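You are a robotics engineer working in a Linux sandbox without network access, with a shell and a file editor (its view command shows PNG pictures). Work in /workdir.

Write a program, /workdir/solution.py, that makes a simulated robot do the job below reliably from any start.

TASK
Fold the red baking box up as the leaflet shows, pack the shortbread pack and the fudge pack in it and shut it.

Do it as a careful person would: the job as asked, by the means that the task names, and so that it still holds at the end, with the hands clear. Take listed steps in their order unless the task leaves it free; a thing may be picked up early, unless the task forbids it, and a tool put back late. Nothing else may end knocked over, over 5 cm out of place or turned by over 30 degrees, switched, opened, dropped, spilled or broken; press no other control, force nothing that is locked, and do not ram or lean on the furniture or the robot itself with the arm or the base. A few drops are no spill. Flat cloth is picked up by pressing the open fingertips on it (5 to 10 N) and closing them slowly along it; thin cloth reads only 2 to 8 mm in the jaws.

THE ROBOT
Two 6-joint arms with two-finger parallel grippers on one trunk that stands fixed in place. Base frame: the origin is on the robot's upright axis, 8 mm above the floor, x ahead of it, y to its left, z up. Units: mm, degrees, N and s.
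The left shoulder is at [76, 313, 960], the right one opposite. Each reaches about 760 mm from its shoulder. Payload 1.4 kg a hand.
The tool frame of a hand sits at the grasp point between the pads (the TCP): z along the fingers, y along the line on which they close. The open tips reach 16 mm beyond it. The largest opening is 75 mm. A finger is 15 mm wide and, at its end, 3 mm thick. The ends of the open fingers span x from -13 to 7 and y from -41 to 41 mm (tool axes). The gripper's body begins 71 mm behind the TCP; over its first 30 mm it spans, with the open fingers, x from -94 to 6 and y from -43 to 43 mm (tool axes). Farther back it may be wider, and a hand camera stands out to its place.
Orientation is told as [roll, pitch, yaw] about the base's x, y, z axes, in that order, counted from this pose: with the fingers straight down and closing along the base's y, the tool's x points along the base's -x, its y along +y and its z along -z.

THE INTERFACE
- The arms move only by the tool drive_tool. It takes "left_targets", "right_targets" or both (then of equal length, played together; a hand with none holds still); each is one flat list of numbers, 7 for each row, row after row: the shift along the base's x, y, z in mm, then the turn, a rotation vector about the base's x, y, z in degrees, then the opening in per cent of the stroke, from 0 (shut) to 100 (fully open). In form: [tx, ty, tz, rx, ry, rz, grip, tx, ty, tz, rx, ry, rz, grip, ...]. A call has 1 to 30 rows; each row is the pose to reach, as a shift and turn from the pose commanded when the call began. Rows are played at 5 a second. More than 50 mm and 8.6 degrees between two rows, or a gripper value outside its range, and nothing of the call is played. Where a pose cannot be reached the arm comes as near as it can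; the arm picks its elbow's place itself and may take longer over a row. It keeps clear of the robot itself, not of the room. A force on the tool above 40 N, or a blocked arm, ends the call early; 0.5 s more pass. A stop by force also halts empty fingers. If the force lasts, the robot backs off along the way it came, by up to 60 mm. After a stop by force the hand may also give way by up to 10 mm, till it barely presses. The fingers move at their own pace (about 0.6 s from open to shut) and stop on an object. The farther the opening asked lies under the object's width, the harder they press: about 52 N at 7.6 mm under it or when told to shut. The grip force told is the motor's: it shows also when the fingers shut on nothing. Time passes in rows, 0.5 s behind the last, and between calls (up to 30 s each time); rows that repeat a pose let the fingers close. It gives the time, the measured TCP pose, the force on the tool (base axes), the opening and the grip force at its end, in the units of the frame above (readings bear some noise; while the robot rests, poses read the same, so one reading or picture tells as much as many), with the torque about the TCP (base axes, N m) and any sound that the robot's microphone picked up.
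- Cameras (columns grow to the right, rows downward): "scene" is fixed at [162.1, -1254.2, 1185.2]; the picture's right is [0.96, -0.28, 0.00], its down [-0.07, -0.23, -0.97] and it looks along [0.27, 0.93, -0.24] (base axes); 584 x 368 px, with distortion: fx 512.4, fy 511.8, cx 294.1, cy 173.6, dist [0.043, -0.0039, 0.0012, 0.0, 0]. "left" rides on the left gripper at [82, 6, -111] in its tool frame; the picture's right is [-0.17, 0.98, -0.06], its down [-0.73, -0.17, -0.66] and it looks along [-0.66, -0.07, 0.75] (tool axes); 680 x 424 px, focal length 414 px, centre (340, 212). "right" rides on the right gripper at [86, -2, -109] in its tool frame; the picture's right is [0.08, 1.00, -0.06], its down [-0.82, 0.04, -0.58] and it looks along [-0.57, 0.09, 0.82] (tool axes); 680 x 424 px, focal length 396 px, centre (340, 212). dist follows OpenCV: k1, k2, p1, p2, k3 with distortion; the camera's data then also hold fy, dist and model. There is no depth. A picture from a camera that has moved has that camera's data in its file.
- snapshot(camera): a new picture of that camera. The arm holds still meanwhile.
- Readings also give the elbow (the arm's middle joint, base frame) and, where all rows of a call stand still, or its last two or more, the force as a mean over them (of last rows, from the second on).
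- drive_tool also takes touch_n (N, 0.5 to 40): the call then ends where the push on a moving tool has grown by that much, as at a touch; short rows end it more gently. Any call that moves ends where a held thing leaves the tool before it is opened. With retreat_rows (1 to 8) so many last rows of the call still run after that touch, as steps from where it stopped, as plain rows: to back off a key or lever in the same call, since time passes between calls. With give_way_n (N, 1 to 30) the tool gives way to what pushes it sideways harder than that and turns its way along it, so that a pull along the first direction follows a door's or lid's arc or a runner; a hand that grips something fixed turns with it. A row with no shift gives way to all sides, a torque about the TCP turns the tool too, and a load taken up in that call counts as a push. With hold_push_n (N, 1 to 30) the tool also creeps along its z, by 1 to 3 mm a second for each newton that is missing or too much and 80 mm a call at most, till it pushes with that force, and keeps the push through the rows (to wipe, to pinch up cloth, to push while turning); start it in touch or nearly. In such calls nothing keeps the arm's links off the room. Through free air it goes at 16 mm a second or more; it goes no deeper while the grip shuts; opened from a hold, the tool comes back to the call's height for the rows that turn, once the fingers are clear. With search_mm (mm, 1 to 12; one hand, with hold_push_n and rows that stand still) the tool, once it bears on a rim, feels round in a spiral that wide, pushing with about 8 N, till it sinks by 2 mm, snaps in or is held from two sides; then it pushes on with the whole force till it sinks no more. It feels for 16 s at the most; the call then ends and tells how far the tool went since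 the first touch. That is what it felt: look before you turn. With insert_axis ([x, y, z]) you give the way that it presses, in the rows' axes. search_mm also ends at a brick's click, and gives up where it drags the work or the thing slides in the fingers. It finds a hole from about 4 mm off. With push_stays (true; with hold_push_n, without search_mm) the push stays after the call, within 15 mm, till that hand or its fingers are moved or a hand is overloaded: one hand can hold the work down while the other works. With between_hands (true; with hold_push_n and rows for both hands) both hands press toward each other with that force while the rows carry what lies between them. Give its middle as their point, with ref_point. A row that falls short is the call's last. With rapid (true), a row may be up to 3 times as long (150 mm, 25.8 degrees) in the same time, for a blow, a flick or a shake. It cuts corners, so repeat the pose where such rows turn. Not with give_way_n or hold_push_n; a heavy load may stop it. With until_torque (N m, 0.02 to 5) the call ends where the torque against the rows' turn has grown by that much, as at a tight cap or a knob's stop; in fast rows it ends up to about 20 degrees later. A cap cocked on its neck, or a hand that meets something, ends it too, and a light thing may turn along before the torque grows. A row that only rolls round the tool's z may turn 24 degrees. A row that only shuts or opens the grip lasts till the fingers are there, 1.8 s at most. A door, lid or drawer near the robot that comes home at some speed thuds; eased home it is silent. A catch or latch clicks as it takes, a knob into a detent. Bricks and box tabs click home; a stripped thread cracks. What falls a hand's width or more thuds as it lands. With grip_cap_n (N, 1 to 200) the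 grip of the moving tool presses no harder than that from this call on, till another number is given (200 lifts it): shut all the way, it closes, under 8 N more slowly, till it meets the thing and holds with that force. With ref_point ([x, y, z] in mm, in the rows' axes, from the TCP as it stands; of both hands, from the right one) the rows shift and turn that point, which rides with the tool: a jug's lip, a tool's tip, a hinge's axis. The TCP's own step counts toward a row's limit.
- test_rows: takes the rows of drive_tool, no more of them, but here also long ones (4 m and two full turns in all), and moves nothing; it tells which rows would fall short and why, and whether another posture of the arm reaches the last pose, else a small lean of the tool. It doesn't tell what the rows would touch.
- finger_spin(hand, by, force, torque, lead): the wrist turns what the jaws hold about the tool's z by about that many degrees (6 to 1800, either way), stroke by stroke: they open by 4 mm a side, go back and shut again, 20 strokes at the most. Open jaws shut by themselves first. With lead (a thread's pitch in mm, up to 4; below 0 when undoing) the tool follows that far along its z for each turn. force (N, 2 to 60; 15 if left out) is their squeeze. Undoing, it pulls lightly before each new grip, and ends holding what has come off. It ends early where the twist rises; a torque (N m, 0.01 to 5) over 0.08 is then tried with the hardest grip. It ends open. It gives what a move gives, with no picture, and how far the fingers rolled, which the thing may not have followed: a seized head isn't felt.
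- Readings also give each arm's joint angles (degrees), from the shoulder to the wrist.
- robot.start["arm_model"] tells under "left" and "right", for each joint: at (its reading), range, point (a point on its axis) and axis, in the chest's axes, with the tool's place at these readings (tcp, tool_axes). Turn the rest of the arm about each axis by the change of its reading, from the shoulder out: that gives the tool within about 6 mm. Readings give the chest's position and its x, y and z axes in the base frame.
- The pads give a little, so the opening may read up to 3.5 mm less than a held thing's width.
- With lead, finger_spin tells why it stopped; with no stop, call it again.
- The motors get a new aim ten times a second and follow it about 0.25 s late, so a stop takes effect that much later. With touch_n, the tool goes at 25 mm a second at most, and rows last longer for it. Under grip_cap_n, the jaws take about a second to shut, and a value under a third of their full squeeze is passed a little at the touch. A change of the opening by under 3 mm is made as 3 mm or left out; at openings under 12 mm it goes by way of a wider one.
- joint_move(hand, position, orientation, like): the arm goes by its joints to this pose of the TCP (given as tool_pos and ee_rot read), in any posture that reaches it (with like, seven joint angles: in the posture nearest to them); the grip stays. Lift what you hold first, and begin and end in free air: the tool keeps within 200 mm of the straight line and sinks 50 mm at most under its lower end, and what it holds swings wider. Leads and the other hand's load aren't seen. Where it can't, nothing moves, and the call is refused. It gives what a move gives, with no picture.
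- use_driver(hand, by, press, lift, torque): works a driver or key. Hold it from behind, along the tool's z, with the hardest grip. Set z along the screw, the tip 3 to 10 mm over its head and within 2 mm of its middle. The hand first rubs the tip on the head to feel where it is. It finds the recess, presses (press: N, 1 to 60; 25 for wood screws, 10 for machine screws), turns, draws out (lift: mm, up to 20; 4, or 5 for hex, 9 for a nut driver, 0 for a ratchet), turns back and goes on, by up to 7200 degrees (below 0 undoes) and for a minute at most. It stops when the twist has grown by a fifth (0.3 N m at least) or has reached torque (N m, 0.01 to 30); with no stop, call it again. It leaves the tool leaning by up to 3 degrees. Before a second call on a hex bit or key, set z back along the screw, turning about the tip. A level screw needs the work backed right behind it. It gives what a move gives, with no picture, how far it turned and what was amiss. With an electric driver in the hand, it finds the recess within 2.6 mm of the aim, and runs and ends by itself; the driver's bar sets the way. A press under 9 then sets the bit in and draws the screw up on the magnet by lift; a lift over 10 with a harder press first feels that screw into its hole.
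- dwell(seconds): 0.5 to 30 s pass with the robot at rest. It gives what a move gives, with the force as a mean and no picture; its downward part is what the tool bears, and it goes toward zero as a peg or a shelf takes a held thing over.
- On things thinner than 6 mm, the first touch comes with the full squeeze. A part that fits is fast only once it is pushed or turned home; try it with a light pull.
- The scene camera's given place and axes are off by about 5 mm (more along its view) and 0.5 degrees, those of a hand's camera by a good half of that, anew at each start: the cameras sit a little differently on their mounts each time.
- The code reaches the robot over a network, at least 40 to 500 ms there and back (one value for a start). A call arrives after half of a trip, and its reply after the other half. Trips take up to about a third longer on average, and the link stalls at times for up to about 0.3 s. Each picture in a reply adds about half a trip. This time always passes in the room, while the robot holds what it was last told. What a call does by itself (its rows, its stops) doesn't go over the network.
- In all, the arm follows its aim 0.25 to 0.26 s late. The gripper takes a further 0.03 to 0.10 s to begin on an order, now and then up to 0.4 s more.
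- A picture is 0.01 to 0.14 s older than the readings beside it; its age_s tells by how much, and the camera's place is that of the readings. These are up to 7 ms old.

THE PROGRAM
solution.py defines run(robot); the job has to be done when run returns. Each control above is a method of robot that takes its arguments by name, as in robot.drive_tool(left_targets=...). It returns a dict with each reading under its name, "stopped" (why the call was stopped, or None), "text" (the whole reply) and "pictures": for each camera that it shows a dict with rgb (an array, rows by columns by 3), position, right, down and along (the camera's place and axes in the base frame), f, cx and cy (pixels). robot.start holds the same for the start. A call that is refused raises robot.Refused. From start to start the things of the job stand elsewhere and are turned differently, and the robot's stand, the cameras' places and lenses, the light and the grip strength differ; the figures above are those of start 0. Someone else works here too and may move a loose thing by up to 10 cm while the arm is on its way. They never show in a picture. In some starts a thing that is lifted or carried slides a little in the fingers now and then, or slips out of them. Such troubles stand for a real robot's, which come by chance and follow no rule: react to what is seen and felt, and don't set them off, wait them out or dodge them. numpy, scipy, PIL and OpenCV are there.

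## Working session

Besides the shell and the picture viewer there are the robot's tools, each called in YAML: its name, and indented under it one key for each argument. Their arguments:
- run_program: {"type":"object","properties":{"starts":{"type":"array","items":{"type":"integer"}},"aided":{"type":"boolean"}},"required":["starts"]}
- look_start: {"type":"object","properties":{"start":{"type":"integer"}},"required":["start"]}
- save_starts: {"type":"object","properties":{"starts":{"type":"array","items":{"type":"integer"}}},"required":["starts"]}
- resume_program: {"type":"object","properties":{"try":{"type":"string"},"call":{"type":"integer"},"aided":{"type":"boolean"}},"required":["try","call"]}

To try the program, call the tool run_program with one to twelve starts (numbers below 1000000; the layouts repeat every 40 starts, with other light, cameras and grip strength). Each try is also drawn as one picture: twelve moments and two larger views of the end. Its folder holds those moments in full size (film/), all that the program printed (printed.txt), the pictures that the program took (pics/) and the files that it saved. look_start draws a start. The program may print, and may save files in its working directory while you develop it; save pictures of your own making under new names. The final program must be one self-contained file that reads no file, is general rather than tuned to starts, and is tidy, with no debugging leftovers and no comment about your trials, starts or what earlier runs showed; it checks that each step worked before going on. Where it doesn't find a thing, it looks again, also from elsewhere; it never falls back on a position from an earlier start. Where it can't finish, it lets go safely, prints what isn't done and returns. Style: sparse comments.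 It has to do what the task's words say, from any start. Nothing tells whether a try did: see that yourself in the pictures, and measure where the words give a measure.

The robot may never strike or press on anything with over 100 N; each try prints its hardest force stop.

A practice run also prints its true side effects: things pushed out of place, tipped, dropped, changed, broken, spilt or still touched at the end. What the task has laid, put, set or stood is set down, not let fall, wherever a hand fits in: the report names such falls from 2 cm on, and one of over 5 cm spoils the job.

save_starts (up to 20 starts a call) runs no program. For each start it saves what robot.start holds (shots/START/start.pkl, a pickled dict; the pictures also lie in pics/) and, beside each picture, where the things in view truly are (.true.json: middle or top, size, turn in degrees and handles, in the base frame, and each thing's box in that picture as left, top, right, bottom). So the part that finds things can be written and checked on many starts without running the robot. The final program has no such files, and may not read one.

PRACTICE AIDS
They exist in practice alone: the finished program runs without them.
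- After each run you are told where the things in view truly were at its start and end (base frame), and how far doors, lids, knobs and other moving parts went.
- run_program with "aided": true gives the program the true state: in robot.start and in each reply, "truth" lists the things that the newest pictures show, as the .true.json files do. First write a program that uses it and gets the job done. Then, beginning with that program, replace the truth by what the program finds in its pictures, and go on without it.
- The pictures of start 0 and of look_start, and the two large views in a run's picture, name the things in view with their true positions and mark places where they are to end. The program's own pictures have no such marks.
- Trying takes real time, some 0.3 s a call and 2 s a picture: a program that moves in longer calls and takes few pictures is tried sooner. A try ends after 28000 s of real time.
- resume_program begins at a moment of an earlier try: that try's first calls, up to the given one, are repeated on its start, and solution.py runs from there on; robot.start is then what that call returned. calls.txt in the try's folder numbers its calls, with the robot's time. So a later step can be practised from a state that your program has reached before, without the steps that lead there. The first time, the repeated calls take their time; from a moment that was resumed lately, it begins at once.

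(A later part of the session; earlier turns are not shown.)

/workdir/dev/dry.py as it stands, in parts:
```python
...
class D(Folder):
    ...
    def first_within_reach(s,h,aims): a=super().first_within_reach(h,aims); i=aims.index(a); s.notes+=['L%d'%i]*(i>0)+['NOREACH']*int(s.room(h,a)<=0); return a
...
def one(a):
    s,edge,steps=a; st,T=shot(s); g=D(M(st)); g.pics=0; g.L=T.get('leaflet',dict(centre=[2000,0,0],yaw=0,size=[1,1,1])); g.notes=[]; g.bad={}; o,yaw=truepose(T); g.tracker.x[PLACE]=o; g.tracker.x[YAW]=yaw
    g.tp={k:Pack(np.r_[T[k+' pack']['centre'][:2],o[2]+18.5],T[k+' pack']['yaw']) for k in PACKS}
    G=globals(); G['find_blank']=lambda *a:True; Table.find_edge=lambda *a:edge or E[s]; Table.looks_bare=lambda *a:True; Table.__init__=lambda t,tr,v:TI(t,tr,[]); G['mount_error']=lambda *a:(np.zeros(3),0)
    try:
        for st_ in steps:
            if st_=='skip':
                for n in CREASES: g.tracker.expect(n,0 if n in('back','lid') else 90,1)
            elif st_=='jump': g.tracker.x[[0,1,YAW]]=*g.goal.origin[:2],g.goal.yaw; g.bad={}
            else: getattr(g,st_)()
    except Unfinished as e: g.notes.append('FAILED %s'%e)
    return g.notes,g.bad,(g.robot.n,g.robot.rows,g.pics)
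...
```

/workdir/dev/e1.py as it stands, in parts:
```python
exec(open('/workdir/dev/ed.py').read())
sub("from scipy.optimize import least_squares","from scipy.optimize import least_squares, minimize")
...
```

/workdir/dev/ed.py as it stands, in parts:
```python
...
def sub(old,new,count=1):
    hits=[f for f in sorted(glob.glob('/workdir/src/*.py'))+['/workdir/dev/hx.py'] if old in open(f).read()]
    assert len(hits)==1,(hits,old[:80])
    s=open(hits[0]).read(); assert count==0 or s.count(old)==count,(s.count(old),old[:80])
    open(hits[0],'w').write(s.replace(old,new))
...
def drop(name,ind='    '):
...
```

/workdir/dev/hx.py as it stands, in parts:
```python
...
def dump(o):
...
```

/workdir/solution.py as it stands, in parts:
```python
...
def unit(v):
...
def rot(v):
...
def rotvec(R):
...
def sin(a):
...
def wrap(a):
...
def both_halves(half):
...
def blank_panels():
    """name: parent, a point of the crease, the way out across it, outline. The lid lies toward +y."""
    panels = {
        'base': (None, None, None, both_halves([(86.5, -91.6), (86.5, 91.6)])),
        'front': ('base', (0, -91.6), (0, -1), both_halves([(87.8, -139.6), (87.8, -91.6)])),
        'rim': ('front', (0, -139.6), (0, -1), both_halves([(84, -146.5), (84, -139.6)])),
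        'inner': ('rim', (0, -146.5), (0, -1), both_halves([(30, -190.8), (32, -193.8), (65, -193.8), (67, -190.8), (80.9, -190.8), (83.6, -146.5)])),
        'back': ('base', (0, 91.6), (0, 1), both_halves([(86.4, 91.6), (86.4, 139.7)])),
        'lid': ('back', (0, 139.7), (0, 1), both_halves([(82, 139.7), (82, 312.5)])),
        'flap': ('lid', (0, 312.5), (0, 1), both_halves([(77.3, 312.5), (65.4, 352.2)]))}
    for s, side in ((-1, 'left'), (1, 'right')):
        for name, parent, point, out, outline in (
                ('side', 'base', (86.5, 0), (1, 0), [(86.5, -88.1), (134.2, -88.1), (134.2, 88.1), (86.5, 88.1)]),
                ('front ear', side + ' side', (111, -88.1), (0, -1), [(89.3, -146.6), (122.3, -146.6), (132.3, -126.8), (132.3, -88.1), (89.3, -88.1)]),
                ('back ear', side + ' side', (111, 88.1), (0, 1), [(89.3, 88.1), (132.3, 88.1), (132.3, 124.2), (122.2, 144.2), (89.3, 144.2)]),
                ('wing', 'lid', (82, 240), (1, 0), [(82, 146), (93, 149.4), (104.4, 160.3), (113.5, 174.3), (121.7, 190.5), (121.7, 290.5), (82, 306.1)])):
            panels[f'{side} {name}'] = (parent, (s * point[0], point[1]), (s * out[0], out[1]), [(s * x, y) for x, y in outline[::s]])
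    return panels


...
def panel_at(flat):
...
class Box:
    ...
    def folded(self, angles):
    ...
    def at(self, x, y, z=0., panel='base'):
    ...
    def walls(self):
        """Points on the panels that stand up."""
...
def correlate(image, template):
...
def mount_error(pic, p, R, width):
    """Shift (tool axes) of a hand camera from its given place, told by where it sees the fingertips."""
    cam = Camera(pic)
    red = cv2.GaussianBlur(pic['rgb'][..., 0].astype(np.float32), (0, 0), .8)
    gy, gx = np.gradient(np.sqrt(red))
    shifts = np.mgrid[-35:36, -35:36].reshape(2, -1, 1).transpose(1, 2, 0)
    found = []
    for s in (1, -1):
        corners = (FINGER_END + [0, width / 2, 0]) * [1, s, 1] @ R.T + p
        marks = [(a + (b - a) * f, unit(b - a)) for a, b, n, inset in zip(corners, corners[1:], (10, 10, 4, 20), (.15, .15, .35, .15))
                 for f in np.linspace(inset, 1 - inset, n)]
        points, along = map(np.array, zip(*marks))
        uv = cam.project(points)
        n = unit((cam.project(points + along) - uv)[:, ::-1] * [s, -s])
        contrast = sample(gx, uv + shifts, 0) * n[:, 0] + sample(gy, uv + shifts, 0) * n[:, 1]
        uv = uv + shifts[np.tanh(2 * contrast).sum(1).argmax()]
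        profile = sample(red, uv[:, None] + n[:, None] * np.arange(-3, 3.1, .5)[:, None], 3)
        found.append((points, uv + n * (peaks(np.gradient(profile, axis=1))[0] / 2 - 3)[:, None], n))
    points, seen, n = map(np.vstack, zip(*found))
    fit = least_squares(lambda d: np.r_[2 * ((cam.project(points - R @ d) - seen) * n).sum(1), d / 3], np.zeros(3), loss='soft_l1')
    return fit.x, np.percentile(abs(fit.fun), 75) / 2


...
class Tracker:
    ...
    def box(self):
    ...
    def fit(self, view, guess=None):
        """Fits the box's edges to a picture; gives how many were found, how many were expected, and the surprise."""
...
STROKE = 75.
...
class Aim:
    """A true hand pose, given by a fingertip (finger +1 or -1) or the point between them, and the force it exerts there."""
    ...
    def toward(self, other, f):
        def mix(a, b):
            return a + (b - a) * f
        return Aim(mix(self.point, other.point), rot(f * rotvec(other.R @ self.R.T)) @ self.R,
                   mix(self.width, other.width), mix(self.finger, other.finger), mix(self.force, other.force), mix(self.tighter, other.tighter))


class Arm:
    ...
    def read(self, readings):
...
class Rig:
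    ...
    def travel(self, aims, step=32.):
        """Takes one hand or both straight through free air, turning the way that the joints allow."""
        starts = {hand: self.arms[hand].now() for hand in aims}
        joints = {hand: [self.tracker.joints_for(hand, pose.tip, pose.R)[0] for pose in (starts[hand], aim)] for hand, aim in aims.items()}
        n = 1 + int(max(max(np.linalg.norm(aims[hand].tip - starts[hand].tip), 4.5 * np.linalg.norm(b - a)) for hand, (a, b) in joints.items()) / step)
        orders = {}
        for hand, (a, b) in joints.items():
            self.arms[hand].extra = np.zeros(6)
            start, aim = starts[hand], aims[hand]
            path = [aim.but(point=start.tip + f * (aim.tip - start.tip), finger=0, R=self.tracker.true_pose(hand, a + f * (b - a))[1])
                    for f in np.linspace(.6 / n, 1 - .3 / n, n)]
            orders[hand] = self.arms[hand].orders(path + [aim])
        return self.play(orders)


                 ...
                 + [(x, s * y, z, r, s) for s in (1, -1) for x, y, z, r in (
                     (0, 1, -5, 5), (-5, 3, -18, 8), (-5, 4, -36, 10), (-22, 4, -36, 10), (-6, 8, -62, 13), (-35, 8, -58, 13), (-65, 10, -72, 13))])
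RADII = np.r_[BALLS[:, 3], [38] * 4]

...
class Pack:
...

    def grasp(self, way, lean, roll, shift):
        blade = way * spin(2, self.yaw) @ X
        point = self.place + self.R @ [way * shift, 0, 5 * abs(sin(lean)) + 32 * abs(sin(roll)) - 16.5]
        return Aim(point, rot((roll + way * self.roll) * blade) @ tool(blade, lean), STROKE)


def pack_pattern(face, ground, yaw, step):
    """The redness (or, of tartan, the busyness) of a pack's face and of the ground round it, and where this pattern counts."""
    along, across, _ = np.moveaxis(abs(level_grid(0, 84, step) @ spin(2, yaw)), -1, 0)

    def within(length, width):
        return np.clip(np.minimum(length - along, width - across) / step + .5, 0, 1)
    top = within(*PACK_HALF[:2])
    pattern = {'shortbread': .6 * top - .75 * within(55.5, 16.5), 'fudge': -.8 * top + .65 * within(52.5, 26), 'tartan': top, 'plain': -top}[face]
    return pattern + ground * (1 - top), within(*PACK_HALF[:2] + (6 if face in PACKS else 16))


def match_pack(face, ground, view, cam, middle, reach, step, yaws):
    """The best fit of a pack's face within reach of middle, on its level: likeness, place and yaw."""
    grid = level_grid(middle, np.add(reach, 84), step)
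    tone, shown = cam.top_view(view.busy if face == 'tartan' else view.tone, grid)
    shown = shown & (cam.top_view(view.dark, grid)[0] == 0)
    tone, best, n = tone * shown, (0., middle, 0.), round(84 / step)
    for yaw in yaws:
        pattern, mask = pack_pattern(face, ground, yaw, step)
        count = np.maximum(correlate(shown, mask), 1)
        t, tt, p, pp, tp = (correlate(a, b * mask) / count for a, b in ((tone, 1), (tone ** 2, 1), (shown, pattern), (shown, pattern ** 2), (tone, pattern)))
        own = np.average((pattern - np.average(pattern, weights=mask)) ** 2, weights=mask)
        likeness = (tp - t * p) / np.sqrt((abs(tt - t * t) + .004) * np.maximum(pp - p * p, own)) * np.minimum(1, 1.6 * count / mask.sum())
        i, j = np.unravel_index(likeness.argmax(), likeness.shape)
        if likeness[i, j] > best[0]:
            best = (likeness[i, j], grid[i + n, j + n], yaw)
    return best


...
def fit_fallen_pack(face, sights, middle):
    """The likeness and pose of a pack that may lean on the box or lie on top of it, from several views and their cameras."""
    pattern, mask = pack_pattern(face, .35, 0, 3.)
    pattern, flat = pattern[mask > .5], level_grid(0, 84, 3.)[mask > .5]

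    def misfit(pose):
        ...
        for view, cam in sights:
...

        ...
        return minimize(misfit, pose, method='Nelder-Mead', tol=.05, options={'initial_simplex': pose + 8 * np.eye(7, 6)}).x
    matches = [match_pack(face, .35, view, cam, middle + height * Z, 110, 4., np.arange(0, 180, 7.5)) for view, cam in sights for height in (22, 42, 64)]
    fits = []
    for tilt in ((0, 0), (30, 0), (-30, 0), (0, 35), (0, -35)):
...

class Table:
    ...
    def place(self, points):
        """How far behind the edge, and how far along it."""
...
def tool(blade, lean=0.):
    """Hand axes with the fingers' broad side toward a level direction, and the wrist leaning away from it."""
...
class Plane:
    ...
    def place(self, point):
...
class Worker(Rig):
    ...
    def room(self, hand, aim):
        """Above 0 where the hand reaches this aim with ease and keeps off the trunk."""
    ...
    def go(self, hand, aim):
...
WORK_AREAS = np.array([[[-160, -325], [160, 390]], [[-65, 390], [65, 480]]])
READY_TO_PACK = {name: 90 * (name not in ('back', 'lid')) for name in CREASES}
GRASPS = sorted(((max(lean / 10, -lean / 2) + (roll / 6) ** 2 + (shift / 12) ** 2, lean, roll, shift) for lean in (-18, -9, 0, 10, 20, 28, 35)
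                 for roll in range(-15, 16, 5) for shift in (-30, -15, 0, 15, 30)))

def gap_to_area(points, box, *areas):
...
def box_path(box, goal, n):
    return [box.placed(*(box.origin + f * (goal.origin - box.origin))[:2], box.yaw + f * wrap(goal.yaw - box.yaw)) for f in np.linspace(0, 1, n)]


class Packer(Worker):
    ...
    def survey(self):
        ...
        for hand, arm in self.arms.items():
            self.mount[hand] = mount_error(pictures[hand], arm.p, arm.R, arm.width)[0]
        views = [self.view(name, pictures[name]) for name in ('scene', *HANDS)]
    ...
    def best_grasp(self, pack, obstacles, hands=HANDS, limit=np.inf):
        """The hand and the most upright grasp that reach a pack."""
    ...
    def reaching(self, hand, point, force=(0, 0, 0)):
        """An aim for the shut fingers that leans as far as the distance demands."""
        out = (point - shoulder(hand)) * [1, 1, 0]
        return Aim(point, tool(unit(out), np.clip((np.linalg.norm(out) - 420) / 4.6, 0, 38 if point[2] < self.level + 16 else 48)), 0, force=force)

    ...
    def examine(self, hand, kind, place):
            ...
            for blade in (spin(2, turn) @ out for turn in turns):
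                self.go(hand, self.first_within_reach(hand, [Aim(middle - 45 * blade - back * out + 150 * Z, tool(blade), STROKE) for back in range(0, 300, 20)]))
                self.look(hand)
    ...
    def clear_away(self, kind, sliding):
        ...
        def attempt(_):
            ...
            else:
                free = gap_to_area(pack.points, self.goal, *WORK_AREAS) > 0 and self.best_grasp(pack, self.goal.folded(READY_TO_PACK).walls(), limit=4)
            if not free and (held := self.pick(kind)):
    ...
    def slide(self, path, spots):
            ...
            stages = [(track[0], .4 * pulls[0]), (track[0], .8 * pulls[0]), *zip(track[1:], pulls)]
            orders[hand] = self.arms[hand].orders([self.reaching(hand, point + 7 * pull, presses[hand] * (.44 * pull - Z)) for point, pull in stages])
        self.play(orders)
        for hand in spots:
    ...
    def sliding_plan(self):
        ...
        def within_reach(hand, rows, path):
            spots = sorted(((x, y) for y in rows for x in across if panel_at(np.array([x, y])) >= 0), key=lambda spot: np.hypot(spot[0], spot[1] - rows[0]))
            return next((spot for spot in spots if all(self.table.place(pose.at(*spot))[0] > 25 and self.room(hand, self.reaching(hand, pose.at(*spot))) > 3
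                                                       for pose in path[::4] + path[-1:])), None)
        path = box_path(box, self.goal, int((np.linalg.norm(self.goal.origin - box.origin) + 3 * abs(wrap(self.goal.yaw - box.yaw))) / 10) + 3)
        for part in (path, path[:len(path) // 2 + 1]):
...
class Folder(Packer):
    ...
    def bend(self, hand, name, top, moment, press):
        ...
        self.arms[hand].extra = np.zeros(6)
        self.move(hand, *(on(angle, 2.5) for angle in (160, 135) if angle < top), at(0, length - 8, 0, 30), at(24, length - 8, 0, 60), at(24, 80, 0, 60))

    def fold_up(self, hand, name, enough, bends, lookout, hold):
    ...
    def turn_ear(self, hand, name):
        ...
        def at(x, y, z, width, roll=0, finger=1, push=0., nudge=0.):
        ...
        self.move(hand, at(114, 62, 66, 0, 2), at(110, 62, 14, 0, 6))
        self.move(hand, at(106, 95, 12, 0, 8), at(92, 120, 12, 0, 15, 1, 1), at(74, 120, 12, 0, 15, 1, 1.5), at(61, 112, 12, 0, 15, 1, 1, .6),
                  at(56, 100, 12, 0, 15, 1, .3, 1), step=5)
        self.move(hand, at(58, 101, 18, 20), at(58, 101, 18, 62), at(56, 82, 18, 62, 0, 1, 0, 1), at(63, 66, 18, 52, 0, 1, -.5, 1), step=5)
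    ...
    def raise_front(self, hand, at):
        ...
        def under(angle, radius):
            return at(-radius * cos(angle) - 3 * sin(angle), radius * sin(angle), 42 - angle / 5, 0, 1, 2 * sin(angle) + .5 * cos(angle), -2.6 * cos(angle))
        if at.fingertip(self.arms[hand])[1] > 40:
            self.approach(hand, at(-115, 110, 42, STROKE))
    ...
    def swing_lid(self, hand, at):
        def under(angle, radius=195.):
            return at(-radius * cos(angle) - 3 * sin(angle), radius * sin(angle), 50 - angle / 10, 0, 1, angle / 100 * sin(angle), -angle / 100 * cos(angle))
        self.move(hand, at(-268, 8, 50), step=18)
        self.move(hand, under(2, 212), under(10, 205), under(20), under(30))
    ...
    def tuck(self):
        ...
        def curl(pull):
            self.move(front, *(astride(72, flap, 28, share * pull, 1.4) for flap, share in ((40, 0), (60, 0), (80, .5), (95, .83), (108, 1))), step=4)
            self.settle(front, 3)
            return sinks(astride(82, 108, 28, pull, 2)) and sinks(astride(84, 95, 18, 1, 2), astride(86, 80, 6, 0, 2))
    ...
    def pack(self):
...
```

```bash
cd /workdir && cp -r src dev/bak/src_pre_tidy && cat > /tmp/t.py <<'EOF'
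exec(open('/workdir/dev/ed.py').read())
import ast,glob
drop('doubt')
sub("    return fit.x, np.percentile(abs(fit.fun), 75) / 2\n","    return fit.x\n")
sub("mount_error(pictures[hand], arm.p, arm.R, arm.width)[0]","mount_error(pictures[hand], arm.p, arm.R, arm.width)")
def tree(): return ast.dump(ast.parse(''.join(open(f).read() for f in sorted(glob.glob('/workdir/src/*.py')))))
t0=tree()
sub("""        'inner': ('rim', (0, -146.5), (0, -1), both_halves(""","""        'inner': ('rim', (0, -146.5), (0, -1),
                  both_halves(""")
sub("""(111, -88.1), (0, -1), [(89.3""","""(111, -88.1), (0, -1),
                 [(89.3""")
sub("""(111, 88.1), (0, 1), [(89.3""","""(111, 88.1), (0, 1),
                 [(89.3""")
sub("""(82, 240), (1, 0), [(82, 146)""","""(82, 240), (1, 0),
                 [(82, 146)""")
sub("""rot(f * rotvec(other.R @ self.R.T)) @ self.R,
                   mix(self.width, other.width), mix(self.finger""","""rot(f * rotvec(other.R @ self.R.T)) @ self.R, mix(self.width, other.width),
                   mix(self.finger""")
sub("""4.5 * np.linalg.norm(b - a)) for hand, (a, b) in joints.items()) / step)""","""4.5 * np.linalg.norm(b - a))
                        for hand, (a, b) in joints.items()) / step)""")
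sub("""(-22, 4, -36, 10), (-6, 8, -62, 13)""","""(-22, 4, -36, 10),
                     (-6, 8, -62, 13)""")
sub(""".65 * within(52.5, 26), 'tartan': top""",""".65 * within(52.5, 26),
               'tartan': top""")
sub("""(correlate(a, b * mask) / count for a, b in ((tone""","""(correlate(a, b * mask) / count
                            for a, b in ((tone""")
sub("""110, 4., np.arange(0, 180, 7.5)) for view, cam in sights""","""110, 4., np.arange(0, 180, 7.5))
               for view, cam in sights""")
sub("""lean, roll, shift) for lean in (-18, -9, 0, 10, 20, 28, 35)
                 for roll""","""lean, roll, shift)
                 for lean in (-18, -9, 0, 10, 20, 28, 35) for roll""")
sub("""box.yaw + f * wrap(goal.yaw - box.yaw)) for f in np.linspace(0, 1, n)]""","""box.yaw + f * wrap(goal.yaw - box.yaw))
            for f in np.linspace(0, 1, n)]""")
sub("""presses[hand] * (.44 * pull - Z)) for point, pull in stages])""","""presses[hand] * (.44 * pull - Z))
                                                   for point, pull in stages])""")
sub("""if panel_at(np.array([x, y])) >= 0), key=lambda""","""if panel_at(np.array([x, y])) >= 0),
                           key=lambda""")
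sub("""            return next((spot for spot in spots if all(self.table.place(pose.at(*spot))[0] > 25 and self.room(hand, self.reaching(hand, pose.at(*spot))) > 3
                                                       for pose in path[::4] + path[-1:])), None)""","""            return next((spot for spot in spots
                         if all(self.table.place(pose.at(*spot))[0] > 25 and self.room(hand, self.reaching(hand, pose.at(*spot))) > 3
                                for pose in path[::4] + path[-1:])), None)""")
sub("""if angle < top), at(0, length - 8, 0, 30)""","""if angle < top),
                  at(0, length - 8, 0, 30)""")
sub("""at(74, 120, 12, 0, 15, 1, 1.5), at(61, 112, 12, 0, 15, 1, 1, .6),
                  at(56""","""at(74, 120, 12, 0, 15, 1, 1.5),
                  at(61, 112, 12, 0, 15, 1, 1, .6), at(56""")
sub("""42 - angle / 5, 0, 1, 2 * sin(angle)""","""42 - angle / 5, 0, 1,
                      2 * sin(angle)""")
sub("""50 - angle / 10, 0, 1, angle / 100""","""50 - angle / 10, 0, 1,
                      angle / 100""")
sub("""share * pull, 1.4) for flap, share in""","""share * pull, 1.4)
                               for flap, share in""")
sub("""                free = gap_to_area(pack.points, self.goal, *WORK_AREAS) > 0 and self.best_grasp(pack, self.goal.folded(READY_TO_PACK).walls(), limit=4)""",
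"""                free = (gap_to_area(pack.points, self.goal, *WORK_AREAS) > 0
                        and self.best_grasp(pack, self.goal.folded(READY_TO_PACK).walls(), limit=4))""")
assert tree()==t0
sub("""        return Aim(point, tool(unit(out), np.clip((np.linalg.norm(out) - 420) / 4.6, 0, 38 if point[2] < self.level + 16 else 48)), 0, force=force)""",
"""        lean = np.clip((np.linalg.norm(out) - 420) / 4.6, 0, 38 if point[2] < self.level + 16 else 48)
        return Aim(point, tool(unit(out), lean), 0, force=force)""")
sub("""                self.go(hand, self.first_within_reach(hand, [Aim(middle - 45 * blade - back * out + 150 * Z, tool(blade), STROKE) for back in range(0, 300, 20)]))""",
"""                aims = [Aim(middle - 45 * blade - back * out + 150 * Z, tool(blade), STROKE) for back in range(0, 300, 20)]
                self.go(hand, self.first_within_reach(hand, aims))""")
sub("""        path = box_path(box, self.goal, int((np.linalg.norm(self.goal.origin - box.origin) + 3 * abs(wrap(self.goal.yaw - box.yaw))) / 10) + 3)""",
"""        way = np.linalg.norm(self.goal.origin - box.origin) + 3 * abs(wrap(self.goal.yaw - box.yaw))
        path = box_path(box, self.goal, int(way / 10) + 3)""")
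EOF
python3 /tmp/t.py && sed -i "s/G\['mount_error'\]=lambda \*a:(np.zeros(3),0)/G['mount_error']=lambda *a:np.zeros(3)/" dev/dry.py && grep -n "doubt" dev/hx.py dev/dry.py; awk 'length>=140 {print FILENAME": "FNR": "length}' src/*.py; cat src/*.py > solution.py; export OMP_NUM_THREADS=1; python3 -c "import solution" && python3 dev/dry.py arr "range(3)" 2>&1 | tail -8; cat dev/mk.sh
```

```text
0 L13 f(r,35,-15) >(605 -280) slide[(0,-60),(0,250)] s(l,0,0) >(580 200) f(r,20,0) > L12 s(l,0,0) >
1 slide[(0,-60),(0,250)] L13 f(l,35,0) >(620 240) s(r,20,0) > f(l,20,0) >
2 s(l,0,0) >(540 420) slide[(0,-60),(0,250)] f(r,0,0) > s(l,0,0) >
rest:78 j3 0:-3 
rest:78 order 0:-3 
rest:79 j4 0:1 
attempt:357 j4 2:-4 
attempt:357 order 2:-4 
#!/bin/bash
# usage: mk.sh STOP CHEAT [state files]
cd /workdir; cat src/*.py dev/hx.py > solution.py
python3 - "$@" >> solution.py <<'P'
import sys,zlib,base64
print("STOP=%r\nCHEAT=%s\nBLOBS=%r"%(sys.argv[1],sys.argv[2],[base64.b64encode(zlib.compress(open(f,'rb').read())).decode() for f in sys.argv[3:]]))
P
```

run_program:
  starts: [105,106,107,108,109,110,111,112,113,114,115,116]

```text
start 105: the program ran to its end; ended at 981 s after 537 calls; force stops 1, the hardest at 40 N; side effects: none; picture: runs/094_start105/film.png
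truly, at the start (base frame, mm): red baking box middle [340.0, -82.0, 748.0], turned 18.0 degrees; shortbread pack middle [298.0, 301.0, 757.0], turned -26.0 degrees; red baking box inside top [340.0, -81.0, 750.0], turned 18.0 degrees; fudge pack middle [498.0, -425.0, 757.0], turned -36.0 degrees; red baking box back wall middle [304.0, 28.0, 748.0], turned to -0.0 degrees (shut 90.0, open 0.0); red baking box lid middle [269.0, 133.0, 748.0], turned to 0.0 degrees (shut 90.0, open 0.0); red baking box left back ear middle [199.0, -8.0, 748.0], turned to 0.0 degrees (shut 90.0, open 0.0); red baking box left lid wing middle [173.0, 104.0, 748.0], turned to 0.0 degrees (shut 90.0, open 0.0); red baking box right back ear middle [409.0, 62.0, 748.0], turned to 0.0 degrees (shut 90.0, open 0.0); red baking box right lid wing middle [364.0, 167.0, 748.0], turned to 0.0 degrees (shut 90.0, open 0.0); red baking box left side middle [235.0, -117.0, 748.0], turned to 0.0 degrees (shut 90.0, open 0.0); red baking box lid flap middle [236.0, 233.0, 748.0], turned to 0.0 degrees (shut 90.0, open 0.0); red baking box left front ear middle [273.0, -228.0, 748.0], turned to -0.0 degrees (shut 90.0, open 0.0); red baking box front wall middle [377.0, -192.0, 748.0], turned to -0.0 degrees (shut 90.0, open 0.0); red baking box wall top middle [386.0, -218.0, 748.0], turned to -0.0 degrees (shut 90.0, open 0.0); red baking box right side middle [446.0, -47.0, 748.0], turned to 0.0 degrees (shut 90.0, open 0.0)
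truly, at the end (base frame, mm): red baking box middle [390.0, -32.0, 748.0], turned 2.0 degrees; shortbread pack middle [388.0, 6.0, 760.0], turned 2.0 degrees; fudge pack middle [387.0, -63.0, 760.0], turned 2.0 degrees; red baking box wall top middle [392.0, -121.0, 797.0], turned to 90.0 degrees (shut 90.0, open 0.0); red baking box front wall middle [392.0, -124.0, 773.0], turned to 89.4 degrees (shut 90.0, open 0.0); red baking box inner wall middle [392.0, -117.0, 773.0], turned to 89.2 degrees (shut 90.0, open 0.0); red baking box lid flap middle [392.0, -113.0, 775.0], turned to 88.0 degrees (shut 90.0, open 0.0); red baking box right front ear middle [449.0, -119.0, 772.0], turned to 89.6 degrees (shut 90.0, open 0.0); red baking box back wall middle [387.0, 60.0, 773.0], turned to 88.6 degrees (shut 90.0, open 0.0); red baking box right back ear middle [447.0, 56.0, 772.0], turned to 94.1 degrees (shut 90.0, open 0.0); red baking box lid middle [390.0, -26.0, 796.0], turned to 91.9 degrees (shut 90.0, open 0.0); red baking box left side middle [303.0, -35.0, 773.0], turned to 89.2 degrees (shut 90.0, open 0.0)
truly, parts that move: red baking box back wall turns from 90 (shut) to 0 (open) degrees: -0 at the start, -0 to 90.6 on the way, 88.6 at the end; red baking box lid turns from 90 (shut) to 0 (open) degrees: 0 at the start, -1.3 to 91.9 on the way, 91.9 at the end; red baking box left back ear turns from 90 (shut) to 0 (open) degrees: 0 at the start, -77.1 to 172 on the way, 89.5 at the end; red baking box left lid wing turns from 90 (shut) to 0 (open) degrees: 0 at the start, 0 to 172 on the way, 93.9 at the end; red baking box right back ear turns from 90 (shut) to 0 (open) degrees: 0 at the start, -43.3 to 172 on the way, 94.1 at the end; red baking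 box right lid wing turns from 90 (shut) to 0 (open) degrees: 0 at the start, 0 to 172 on the way, 93 at the end; red baking box left side turns from 90 (shut) to 0 (open) degrees: 0 at the start, 0 to 161 on the way, 89.2 at the end; red baking box lid flap turns from 90 (shut) to 0 (open) degrees: 0 at the start, 0 to 115.4 on the way, 88 at the end

start 106: the program ran to its end; ended at 1013 s after 520 calls; force stops 0; side effects: none; picture: runs/094_start106/film.png
truly, at the start (base frame, mm): red baking box middle [426.0, 95.0, 738.0], turned 55.0 degrees; shortbread pack middle [378.0, 462.0, 747.0], turned -135.0 degrees; red baking box inside top [424.0, 96.0, 740.0], turned 55.0 degrees; fudge pack middle [477.0, -231.0, 747.0], turned -16.0 degrees; red baking box back wall middle [332.0, 162.0, 738.0], turned to -0.0 degrees (shut 90.0, open 0.0); red baking box lid middle [241.0, 226.0, 738.0], turned to -0.0 degrees (shut 90.0, open 0.0); red baking box right back ear middle [396.0, 252.0, 738.0], turned to 0.0 degrees (shut 90.0, open 0.0); red baking box right lid wing middle [297.0, 310.0, 738.0], turned to 0.0 degrees (shut 90.0, open 0.0); red baking box left lid wing middle [180.0, 146.0, 738.0], turned to 0.0 degrees (shut 90.0, open 0.0); red baking box left back ear middle [268.0, 72.0, 738.0], turned to 0.0 degrees (shut 90.0, open 0.0); red baking box lid flap middle [155.0, 288.0, 738.0], turned to -0.0 degrees (shut 90.0, open 0.0); red baking box right side middle [490.0, 185.0, 738.0], turned to -0.0 degrees (shut 90.0, open 0.0); red baking box left side middle [362.0, 5.0, 738.0], turned to 0.0 degrees (shut 90.0, open 0.0); red baking box front wall middle [520.0, 28.0, 738.0], turned to -0.0 degrees (shut 90.0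, open 0.0); red baking box right front ear middle [586.0, 117.0, 738.0], turned to -0.0 degrees (shut 90.0, open 0.0); red baking box wall top middle [543.0, 12.0, 738.0], turned to 0.0 degrees (shut 90.0, open 0.0)
truly, at the end (base frame, mm): red baking box middle [391.0, -32.0, 738.0], turned 4.0 degrees; shortbread pack middle [385.0, 11.0, 750.0], turned -176.0 degrees; fudge pack middle [390.0, -63.0, 750.0], turned 4.0 degrees; red baking box wall top middle [397.0, -120.0, 786.0], turned to 90.0 degrees (shut 90.0, open 0.0); red baking box front wall middle [398.0, -124.0, 762.0], turned to 89.4 degrees (shut 90.0, open 0.0); red baking box inner wall middle [397.0, -117.0, 763.0], turned to 89.1 degrees (shut 90.0, open 0.0); red baking box lid flap middle [397.0, -112.0, 767.0], turned to 87.4 degrees (shut 90.0, open 0.0); red baking box right front ear middle [454.0, -117.0, 762.0], turned to 89.6 degrees (shut 90.0, open 0.0); red baking box back wall middle [385.0, 60.0, 762.0], turned to 87.7 degrees (shut 90.0, open 0.0); red baking box right back ear middle [445.0, 60.0, 762.0], turned to 90.2 degrees (shut 90.0, open 0.0); red baking box left side middle [305.0, -38.0, 762.0], turned to 89.2 degrees (shut 90.0, open 0.0); red baking box lid middle [391.0, -25.0, 786.0], turned to 92.3 degrees (shut 90.0, open 0.0)
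truly, parts that move: red baking box back wall turns from 90 (shut) to 0 (open) degrees: -0 at the start, -0 to 90.5 on the way, 87.7 at the end; red baking box lid turns from 90 (shut) to 0 (open) degrees: -0 at the start, -2.2 to 92.3 on the way, 92.3 at the end; red baking box right back ear turns from 90 (shut) to 0 (open) degrees: 0 at the start, -43.7 to 171.9 on the way, 90.2 at the end; red baking box right lid wing turns from 90 (shut) to 0 (open) degrees: 0 at the start, 0 to 172 on the way, 93.9 at the end; red baking box left lid wing turns from 90 (shut) to 0 (open) degrees: 0 at the start, 0 to 172 on the way, 94.4 at the end; red baking box left back ear turns from 90 (shut) to 0 (open) degrees: 0 at the start, -62.7 to 168.7 on the way, 92.4 at the end; red baking box lid flap turns from 90 (shut) to 0 (open) degrees: -0 at the start, -0 to 120.4 on the way, 87.4 at the end; red baking box right side turns from 90 (shut) to 0 (open) degrees: -0 at the start, -0 to 152.5 on the way, 90 at the end

start 107: the program ran to its end; ended at 883 s after 526 calls; force stops 0; side effects: none; picture: runs/094_start107/film.png
truly, at the start (base frame, mm): red baking box middle [394.0, -77.0, 751.0], turned 40.0 degrees; shortbread pack middle [560.0, -392.0, 759.0], turned -36.0 degrees; red baking box inside top [392.0, -75.0, 752.0], turned 40.0 degrees; fudge pack middle [269.0, 324.0, 759.0], turned -134.0 degrees; red baking box lid middle [249.0, 98.0, 751.0], turned to -0.0 degrees (shut 90.0, open 0.0); red baking box back wall middle [320.0, 12.0, 751.0], turned to -0.0 degrees (shut 90.0, open 0.0); red baking box left lid wing middle [170.0, 36.0, 751.0], turned to 0.0 degrees (shut 90.0, open 0.0); red baking box right lid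 wing middle [325.0, 164.0, 751.0], turned to 0.0 degrees (shut 90.0, open 0.0); red baking box left back ear middle [235.0, -58.0, 751.0], turned to 0.0 degrees (shut 90.0, open 0.0); red baking box lid flap middle [181.0, 179.0, 751.0], turned to 0.0 degrees (shut 90.0, open 0.0); red baking box right back ear middle [405.0, 83.0, 751.0], turned to 0.0 degrees (shut 90.0, open 0.0); red baking box left side middle [308.0, -147.0, 751.0], turned to 0.0 degrees (shut 90.0, open 0.0); red baking box right side middle [479.0, -6.0, 751.0], turned to 0.0 degrees (shut 90.0, open 0.0); red baking box left front ear middle [383.0, -238.0, 751.0], turned to -0.0 degrees (shut 90.0, open 0.0); red baking box front wall middle [467.0, -166.0, 751.0], turned to -0.0 degrees (shut 90.0, open 0.0); red baking box right front ear middle [554.0, -96.0, 751.0], turned to -0.0 degrees (shut 90.0, open 0.0)
truly, at the end (base frame, mm): red baking box middle [385.0, -25.0, 751.0], turned 1.0 degrees; shortbread pack middle [385.0, -55.0, 762.0], turned 1.0 degrees; fudge pack middle [384.0, 17.0, 762.0], turned -179.0 degrees; red baking box wall top middle [387.0, -114.0, 799.0], turned to 90.2 degrees (shut 90.0, open 0.0); red baking box front wall middle [387.0, -117.0, 775.0], turned to 89.4 degrees (shut 90.0, open 0.0); red baking box inner wall middle [387.0, -110.0, 775.0], turned to 88.9 degrees (shut 90.0, open 0.0); red baking box lid flap middle [387.0, -105.0, 778.0], turned to 86.6 degrees (shut 90.0, open 0.0); red baking box right front ear middle [445.0, -113.0, 775.0], turned to 89.6 degrees (shut 90.0, open 0.0); red baking box back wall middle [384.0, 67.0, 775.0], turned to 87.4 degrees (shut 90.0, open 0.0); red baking box right back ear middle [444.0, 64.0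, 775.0], turned to 89.4 degrees (shut 90.0, open 0.0); red baking box lid middle [385.0, -18.0, 798.0], turned to 93.1 degrees (shut 90.0, open 0.0); red baking box left side middle [299.0, -27.0, 775.0], turned to 89.3 degrees (shut 90.0, open 0.0)
truly, parts that move: red baking box lid turns from 90 (shut) to 0 (open) degrees: -0 at the start, -2.2 to 93.1 on the way, 93.1 at the end; red baking box back wall turns from 90 (shut) to 0 (open) degrees: -0 at the start, -0 to 90.5 on the way, 87.4 at the end; red baking box left lid wing turns from 90 (shut) to 0 (open) degrees: 0 at the start, 0 to 172 on the way, 92.7 at the end; red baking box right lid wing turns from 90 (shut) to 0 (open) degrees: 0 at the start, 0 to 172 on the way, 92.1 at the end; red baking box left back ear turns from 90 (shut) to 0 (open) degrees: 0 at the start, -74.1 to 170.8 on the way, 89.4 at the end; red baking box lid flap turns from 90 (shut) to 0 (open) degrees: 0 at the start, 0 to 120.3 on the way, 86.6 at the end; red baking box right back ear turns from 90 (shut) to 0 (open) degrees: 0 at the start, -33.4 to 171 on the way, 89.4 at the end; red baking box left side turns from 90 (shut) to 0 (open) degrees: 0 at the start, 0 to 160.7 on the way, 89.3 at the end

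start 108: the program ran to its end; ended at 945 s after 554 calls; force stops 0; side effects: none; picture: runs/094_start108/film.png
truly, at the start (base frame, mm): red baking box middle [459.0, 27.0, 741.0], turned 40.0 degrees; shortbread pack middle [357.0, 423.0, 750.0], turned -20.0 degrees; red baking box inside top [458.0, 28.0, 743.0], turned 40.0 degrees; fudge pack middle [534.0, -357.0, 750.0], turned -111.0 degrees; red baking box lid flap middle [243.0, 280.0, 741.0], turned to 0.0 degrees (shut 90.0, open 0.0); red baking box right lid wing middle [387.0, 267.0, 741.0], turned to 0.0 degrees (shut 90.0, open 0.0); red baking box lid middle [312.0, 199.0, 741.0], turned to -0.0 degrees (shut 90.0, open 0.0); red baking box right back ear middle [468.0, 186.0, 741.0], turned to 0.0 degrees (shut 90.0, open 0.0); red baking box left front ear middle [451.0, -134.0, 741.0], turned to -0.0 degrees (shut 90.0, open 0.0)
truly, at the end (base frame, mm): red baking box middle [386.0, -24.0, 741.0], turned 2.0 degrees; shortbread pack middle [385.0, 16.0, 753.0], turned 1.0 degrees; fudge pack middle [388.0, -54.0, 753.0], turned 2.0 degrees; red baking box wall top middle [389.0, -113.0, 789.0], turned to 90.0 degrees (shut 90.0, open 0.0); red baking box front wall middle [389.0, -116.0, 765.0], turned to 89.4 degrees (shut 90.0, open 0.0); red baking box inner wall middle [389.0, -109.0, 766.0], turned to 89.1 degrees (shut 90.0, open 0.0); red baking box lid flap middle [389.0, -105.0, 768.0], turned to 88.3 degrees (shut 90.0, open 0.0); red baking box right front ear middle [447.0, -111.0, 766.0], turned to 89.6 degrees (shut 90.0, open 0.0); red baking box back wall middle [383.0, 68.0, 765.0], turned to 88.9 degrees (shut 90.0, open 0.0); red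 baking box right back ear middle [443.0, 65.0, 766.0], turned to 90.6 degrees (shut 90.0, open 0.0); red baking box lid middle [386.0, -19.0, 789.0], turned to 91.6 degrees (shut 90.0, open 0.0); red baking box left side middle [299.0, -27.0, 765.0], turned to 89.2 degrees (shut 90.0, open 0.0); red baking box left lid wing middle [305.0, -24.0, 770.0], turned to 92.9 degrees (shut 90.0, open 0.0)
truly, parts that move: red baking box lid flap turns from 90 (shut) to 0 (open) degrees: 0 at the start, 0 to 115.6 on the way, 88.3 at the end; red baking box right lid wing turns from 90 (shut) to 0 (open) degrees: 0 at the start, 0 to 172 on the way, 92.6 at the end; red baking box lid turns from 90 (shut) to 0 (open) degrees: -0 at the start, -1.9 to 91.6 on the way, 91.6 at the end; red baking box right back ear turns from 90 (shut) to 0 (open) degrees: 0 at the start, -30.8 to 166.4 on the way, 90.6 at the end; red baking box left front ear turns from 90 (shut) to 0 (open) degrees: -0 at the start, -45.5 to 170.5 on the way, 89.6 at the end; red baking box back wall turns from 90 (shut) to 0 (open) degrees: -0 at the start, -0 to 90.5 on the way, 88.9 at the end; red baking box left side turns from 90 (shut) to 0 (open) degrees: 0 at the start, 0 to 152.7 on the way, 89.2 at the end; red baking box left lid wing turns from 90 (shut) to 0 (open) degrees: 0 at the start, 0 to 172 on the way, 92.9 at the end

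start 109: the program ran to its end; ended at 987 s after 505 calls; force stops 0; side effects: none; picture: runs/094_start109/film.png
truly, at the start (base frame, mm): red baking box middle [478.0, -158.0, 732.0], turned 33.0 degrees; shortbread pack middle [680.0, 261.0, 741.0], turned -33.0 degrees; red baking box inside top [477.0, -157.0, 734.0], turned 33.0 degrees; fudge pack middle [505.0, -435.0, 741.0], turned -109.0 degrees; red baking box lid flap middle [296.0, 120.0, 732.0], turned to 0.0 degrees (shut 90.0, open 0.0); red baking box left front ear middle [450.0, -317.0, 732.0], turned to -0.0 degrees (shut 90.0, open 0.0); red baking box right lid wing middle [437.0, 89.0, 732.0], turned to 0.0 degrees (shut 90.0, open 0.0); red baking box left side middle [386.0, -219.0, 732.0], turned to 0.0 degrees (shut 90.0, open 0.0)
truly, at the end (base frame, mm): red baking box middle [393.0, -28.0, 732.0], turned 2.0 degrees; shortbread pack middle [385.0, 14.0, 744.0], turned 3.0 degrees; red baking box inside top [393.0, -26.0, 734.0], turned 2.0 degrees; fudge pack middle [396.0, -58.0, 744.0], turned 2.0 degrees; red baking box wall top middle [396.0, -117.0, 780.0], turned to 92.2 degrees (shut 90.0, open 0.0); red baking box front wall middle [397.0, -120.0, 756.0], turned to 89.4 degrees (shut 90.0, open 0.0); red baking box inner wall middle [396.0, -113.0, 756.0], turned to 87.0 degrees (shut 90.0, open 0.0); red baking box lid flap middle [396.0, -108.0, 759.0], turned to 86.5 degrees (shut 90.0, open 0.0); red baking box right front ear middle [454.0, -114.0, 757.0], turned to 89.6 degrees (shut 90.0, open 0.0); red baking box back wall middle [390.0, 65.0, 756.0], turned to 87.4 degrees (shut 90.0, open 0.0); red baking box left back ear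 middle [331.0, 58.0, 756.0], turned to 89.4 degrees (shut 90.0, open 0.0); red baking box right back ear middle [450.0, 62.0, 756.0], turned to 89.4 degrees (shut 90.0, open 0.0); red baking box lid middle [393.0, -21.0, 779.0], turned to 93.2 degrees (shut 90.0, open 0.0); red baking box left side middle [307.0, -31.0, 756.0], turned to 90.1 degrees (shut 90.0, open 0.0); red baking box left lid wing middle [312.0, -27.0, 761.0], turned to 93.5 degrees (shut 90.0, open 0.0)
truly, parts that move: red baking box lid flap turns from 90 (shut) to 0 (open) degrees: 0 at the start, 0 to 112.4 on the way, 86.5 at the end; red baking box left front ear turns from 90 (shut) to 0 (open) degrees: -0 at the start, -78.7 to 171 on the way, 89.6 at the end; red baking box right lid wing turns from 90 (shut) to 0 (open) degrees: 0 at the start, 0 to 172 on the way, 94.3 at the end; red baking box left side turns from 90 (shut) to 0 (open) degrees: 0 at the start, 0 to 161.2 on the way, 90.1 at the end; red baking box left back ear turns from 90 (shut) to 0 (open) degrees: 0 at the start, -78.7 to 170.9 on the way, 89.4 at the end; red baking box front wall turns from 90 (shut) to 0 (open) degrees: -0 at the start, -0.1 to 90.5 on the way, 89.4 at the end; red baking box back wall turns from 90 (shut) to 0 (open) degrees: -0 at the start, -0 to 90.5 on the way, 87.4 at the end; red baking box lid turns from 90 (shut) to 0 (open) degrees: -0 at the start, -1.6 to 93.2 on the way, 93.2 at the end

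start 110: the program ran to its end; ended at 902 s after 525 calls; force stops 0; side effects: none; picture: runs/094_start110/film.png
truly, at the start (base frame, mm): red baking box middle [347.0, -151.0, 739.0], turned -15.0 degrees; shortbread pack middle [422.0, 306.0, 748.0], turned -102.0 degrees; red baking box inside top [347.0, -149.0, 741.0], turned -15.0 degrees; fudge pack middle [504.0, -311.0, 748.0], turned 106.0 degrees; red baking box left lid wing middle [309.0, 97.0, 739.0], turned to 0.0 degrees (shut 90.0, open 0.0); red baking box left back ear middle [270.0, -11.0, 739.0], turned to 0.0 degrees (shut 90.0, open 0.0); red baking box front wall middle [317.0, -263.0, 739.0], turned to -0.0 degrees (shut 90.0, open 0.0); red baking box wall top middle [310.0, -289.0, 739.0], turned to -0.0 degrees (shut 90.0, open 0.0); red baking box inner wall middle [303.0, -315.0, 739.0], turned to 0.0 degrees (shut 90.0, open 0.0); red baking box lid middle [405.0, 68.0, 739.0], turned to 0.0 degrees (shut 90.0, open 0.0); red baking box right front ear middle [423.0, -293.0, 739.0], turned to -0.0 degrees (shut 90.0, open 0.0); red baking box left front ear middle [210.0, -236.0, 739.0], turned to -0.0 degrees (shut 90.0, open 0.0); red baking box right side middle [454.0, -180.0, 739.0], turned to 0.0 degrees (shut 90.0, open 0.0); red baking box left side middle [240.0, -123.0, 739.0], turned to 0.0 degrees (shut 90.0, open 0.0); red baking box back wall middle [377.0, -39.0, 739.0], turned to -0.0 degrees (shut 90.0, open 0.0); red baking box lid flap middle [432.0, 170.0, 739.0], turned to 0.0 degrees (shut 90.0, open 0.0)
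truly, at the end (base frame, mm): red baking box middle [383.0, -42.0, 739.0], turned -4.0 degrees; shortbread pack middle [384.0, -1.0, 751.0], turned 176.0 degrees; fudge pack middle [381.0, -70.0, 751.0], turned 176.0 degrees; red baking box wall top middle [376.0, -130.0, 787.0], turned to 90.0 degrees (shut 90.0, open 0.0); red baking box front wall middle [376.0, -133.0, 763.0], turned to 89.4 degrees (shut 90.0, open 0.0); red baking box inner wall middle [377.0, -126.0, 764.0], turned to 89.2 degrees (shut 90.0, open 0.0); red baking box right front ear middle [434.0, -134.0, 764.0], turned to 89.6 degrees (shut 90.0, open 0.0); red baking box lid flap middle [377.0, -122.0, 766.0], turned to 87.4 degrees (shut 90.0, open 0.0); red baking box back wall middle [389.0, 50.0, 763.0], turned to 88.0 degrees (shut 90.0, open 0.0); red baking box lid middle [383.0, -35.0, 786.0], turned to 92.4 degrees (shut 90.0, open 0.0); red baking box right back ear middle [448.0, 42.0, 764.0], turned to 90.9 degrees (shut 90.0, open 0.0); red baking box left side middle [296.0, -36.0, 763.0], turned to 89.2 degrees (shut 90.0, open 0.0); red baking box left lid wing middle [302.0, -33.0, 768.0], turned to 93.0 degrees (shut 90.0, open 0.0); red baking box right lid wing middle [463.0, -44.0, 768.0], turned to 94.0 degrees (shut 90.0, open 0.0); red baking box right side middle [469.0, -48.0, 763.0], turned to 89.2 degrees (shut 90.0, open 0.0)
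truly, parts that move: red baking box left lid wing turns from 90 (shut) to 0 (open) degrees: 0 at the start, 0 to 172 on the way, 93 at the end; red baking box left back ear turns from 90 (shut) to 0 (open) degrees: 0 at the start, -48.9 to 172 on the way, 91.2 at the end; red baking box front wall turns from 90 (shut) to 0 (open) degrees: -0 at the start, -0.1 to 90.5 on the way, 89.4 at the end; red baking box wall top turns from 90 (shut) to 0 (open) degrees: -0 at the start, -0 to 97.4 on the way, 90 at the end; red baking box inner wall turns from 90 (shut) to 0 (open) degrees: 0 at the start, 0 to 108.8 on the way, 89.2 at the end; red baking box lid turns from 90 (shut) to 0 (open) degrees: 0 at the start, -2.1 to 92.4 on the way, 92.4 at the end; red baking box right front ear turns from 90 (shut) to 0 (open) degrees: -0 at the start, -42 to 172 on the way, 89.6 at the end; red baking box left front ear turns from 90 (shut) to 0 (open) degrees: -0 at the start, -49 to 172 on the way, 89.6 at the end

start 111: the program ran to its end; ended at 1064 s after 513 calls; force stops 0; side effects: none; picture: runs/094_start111/film.png
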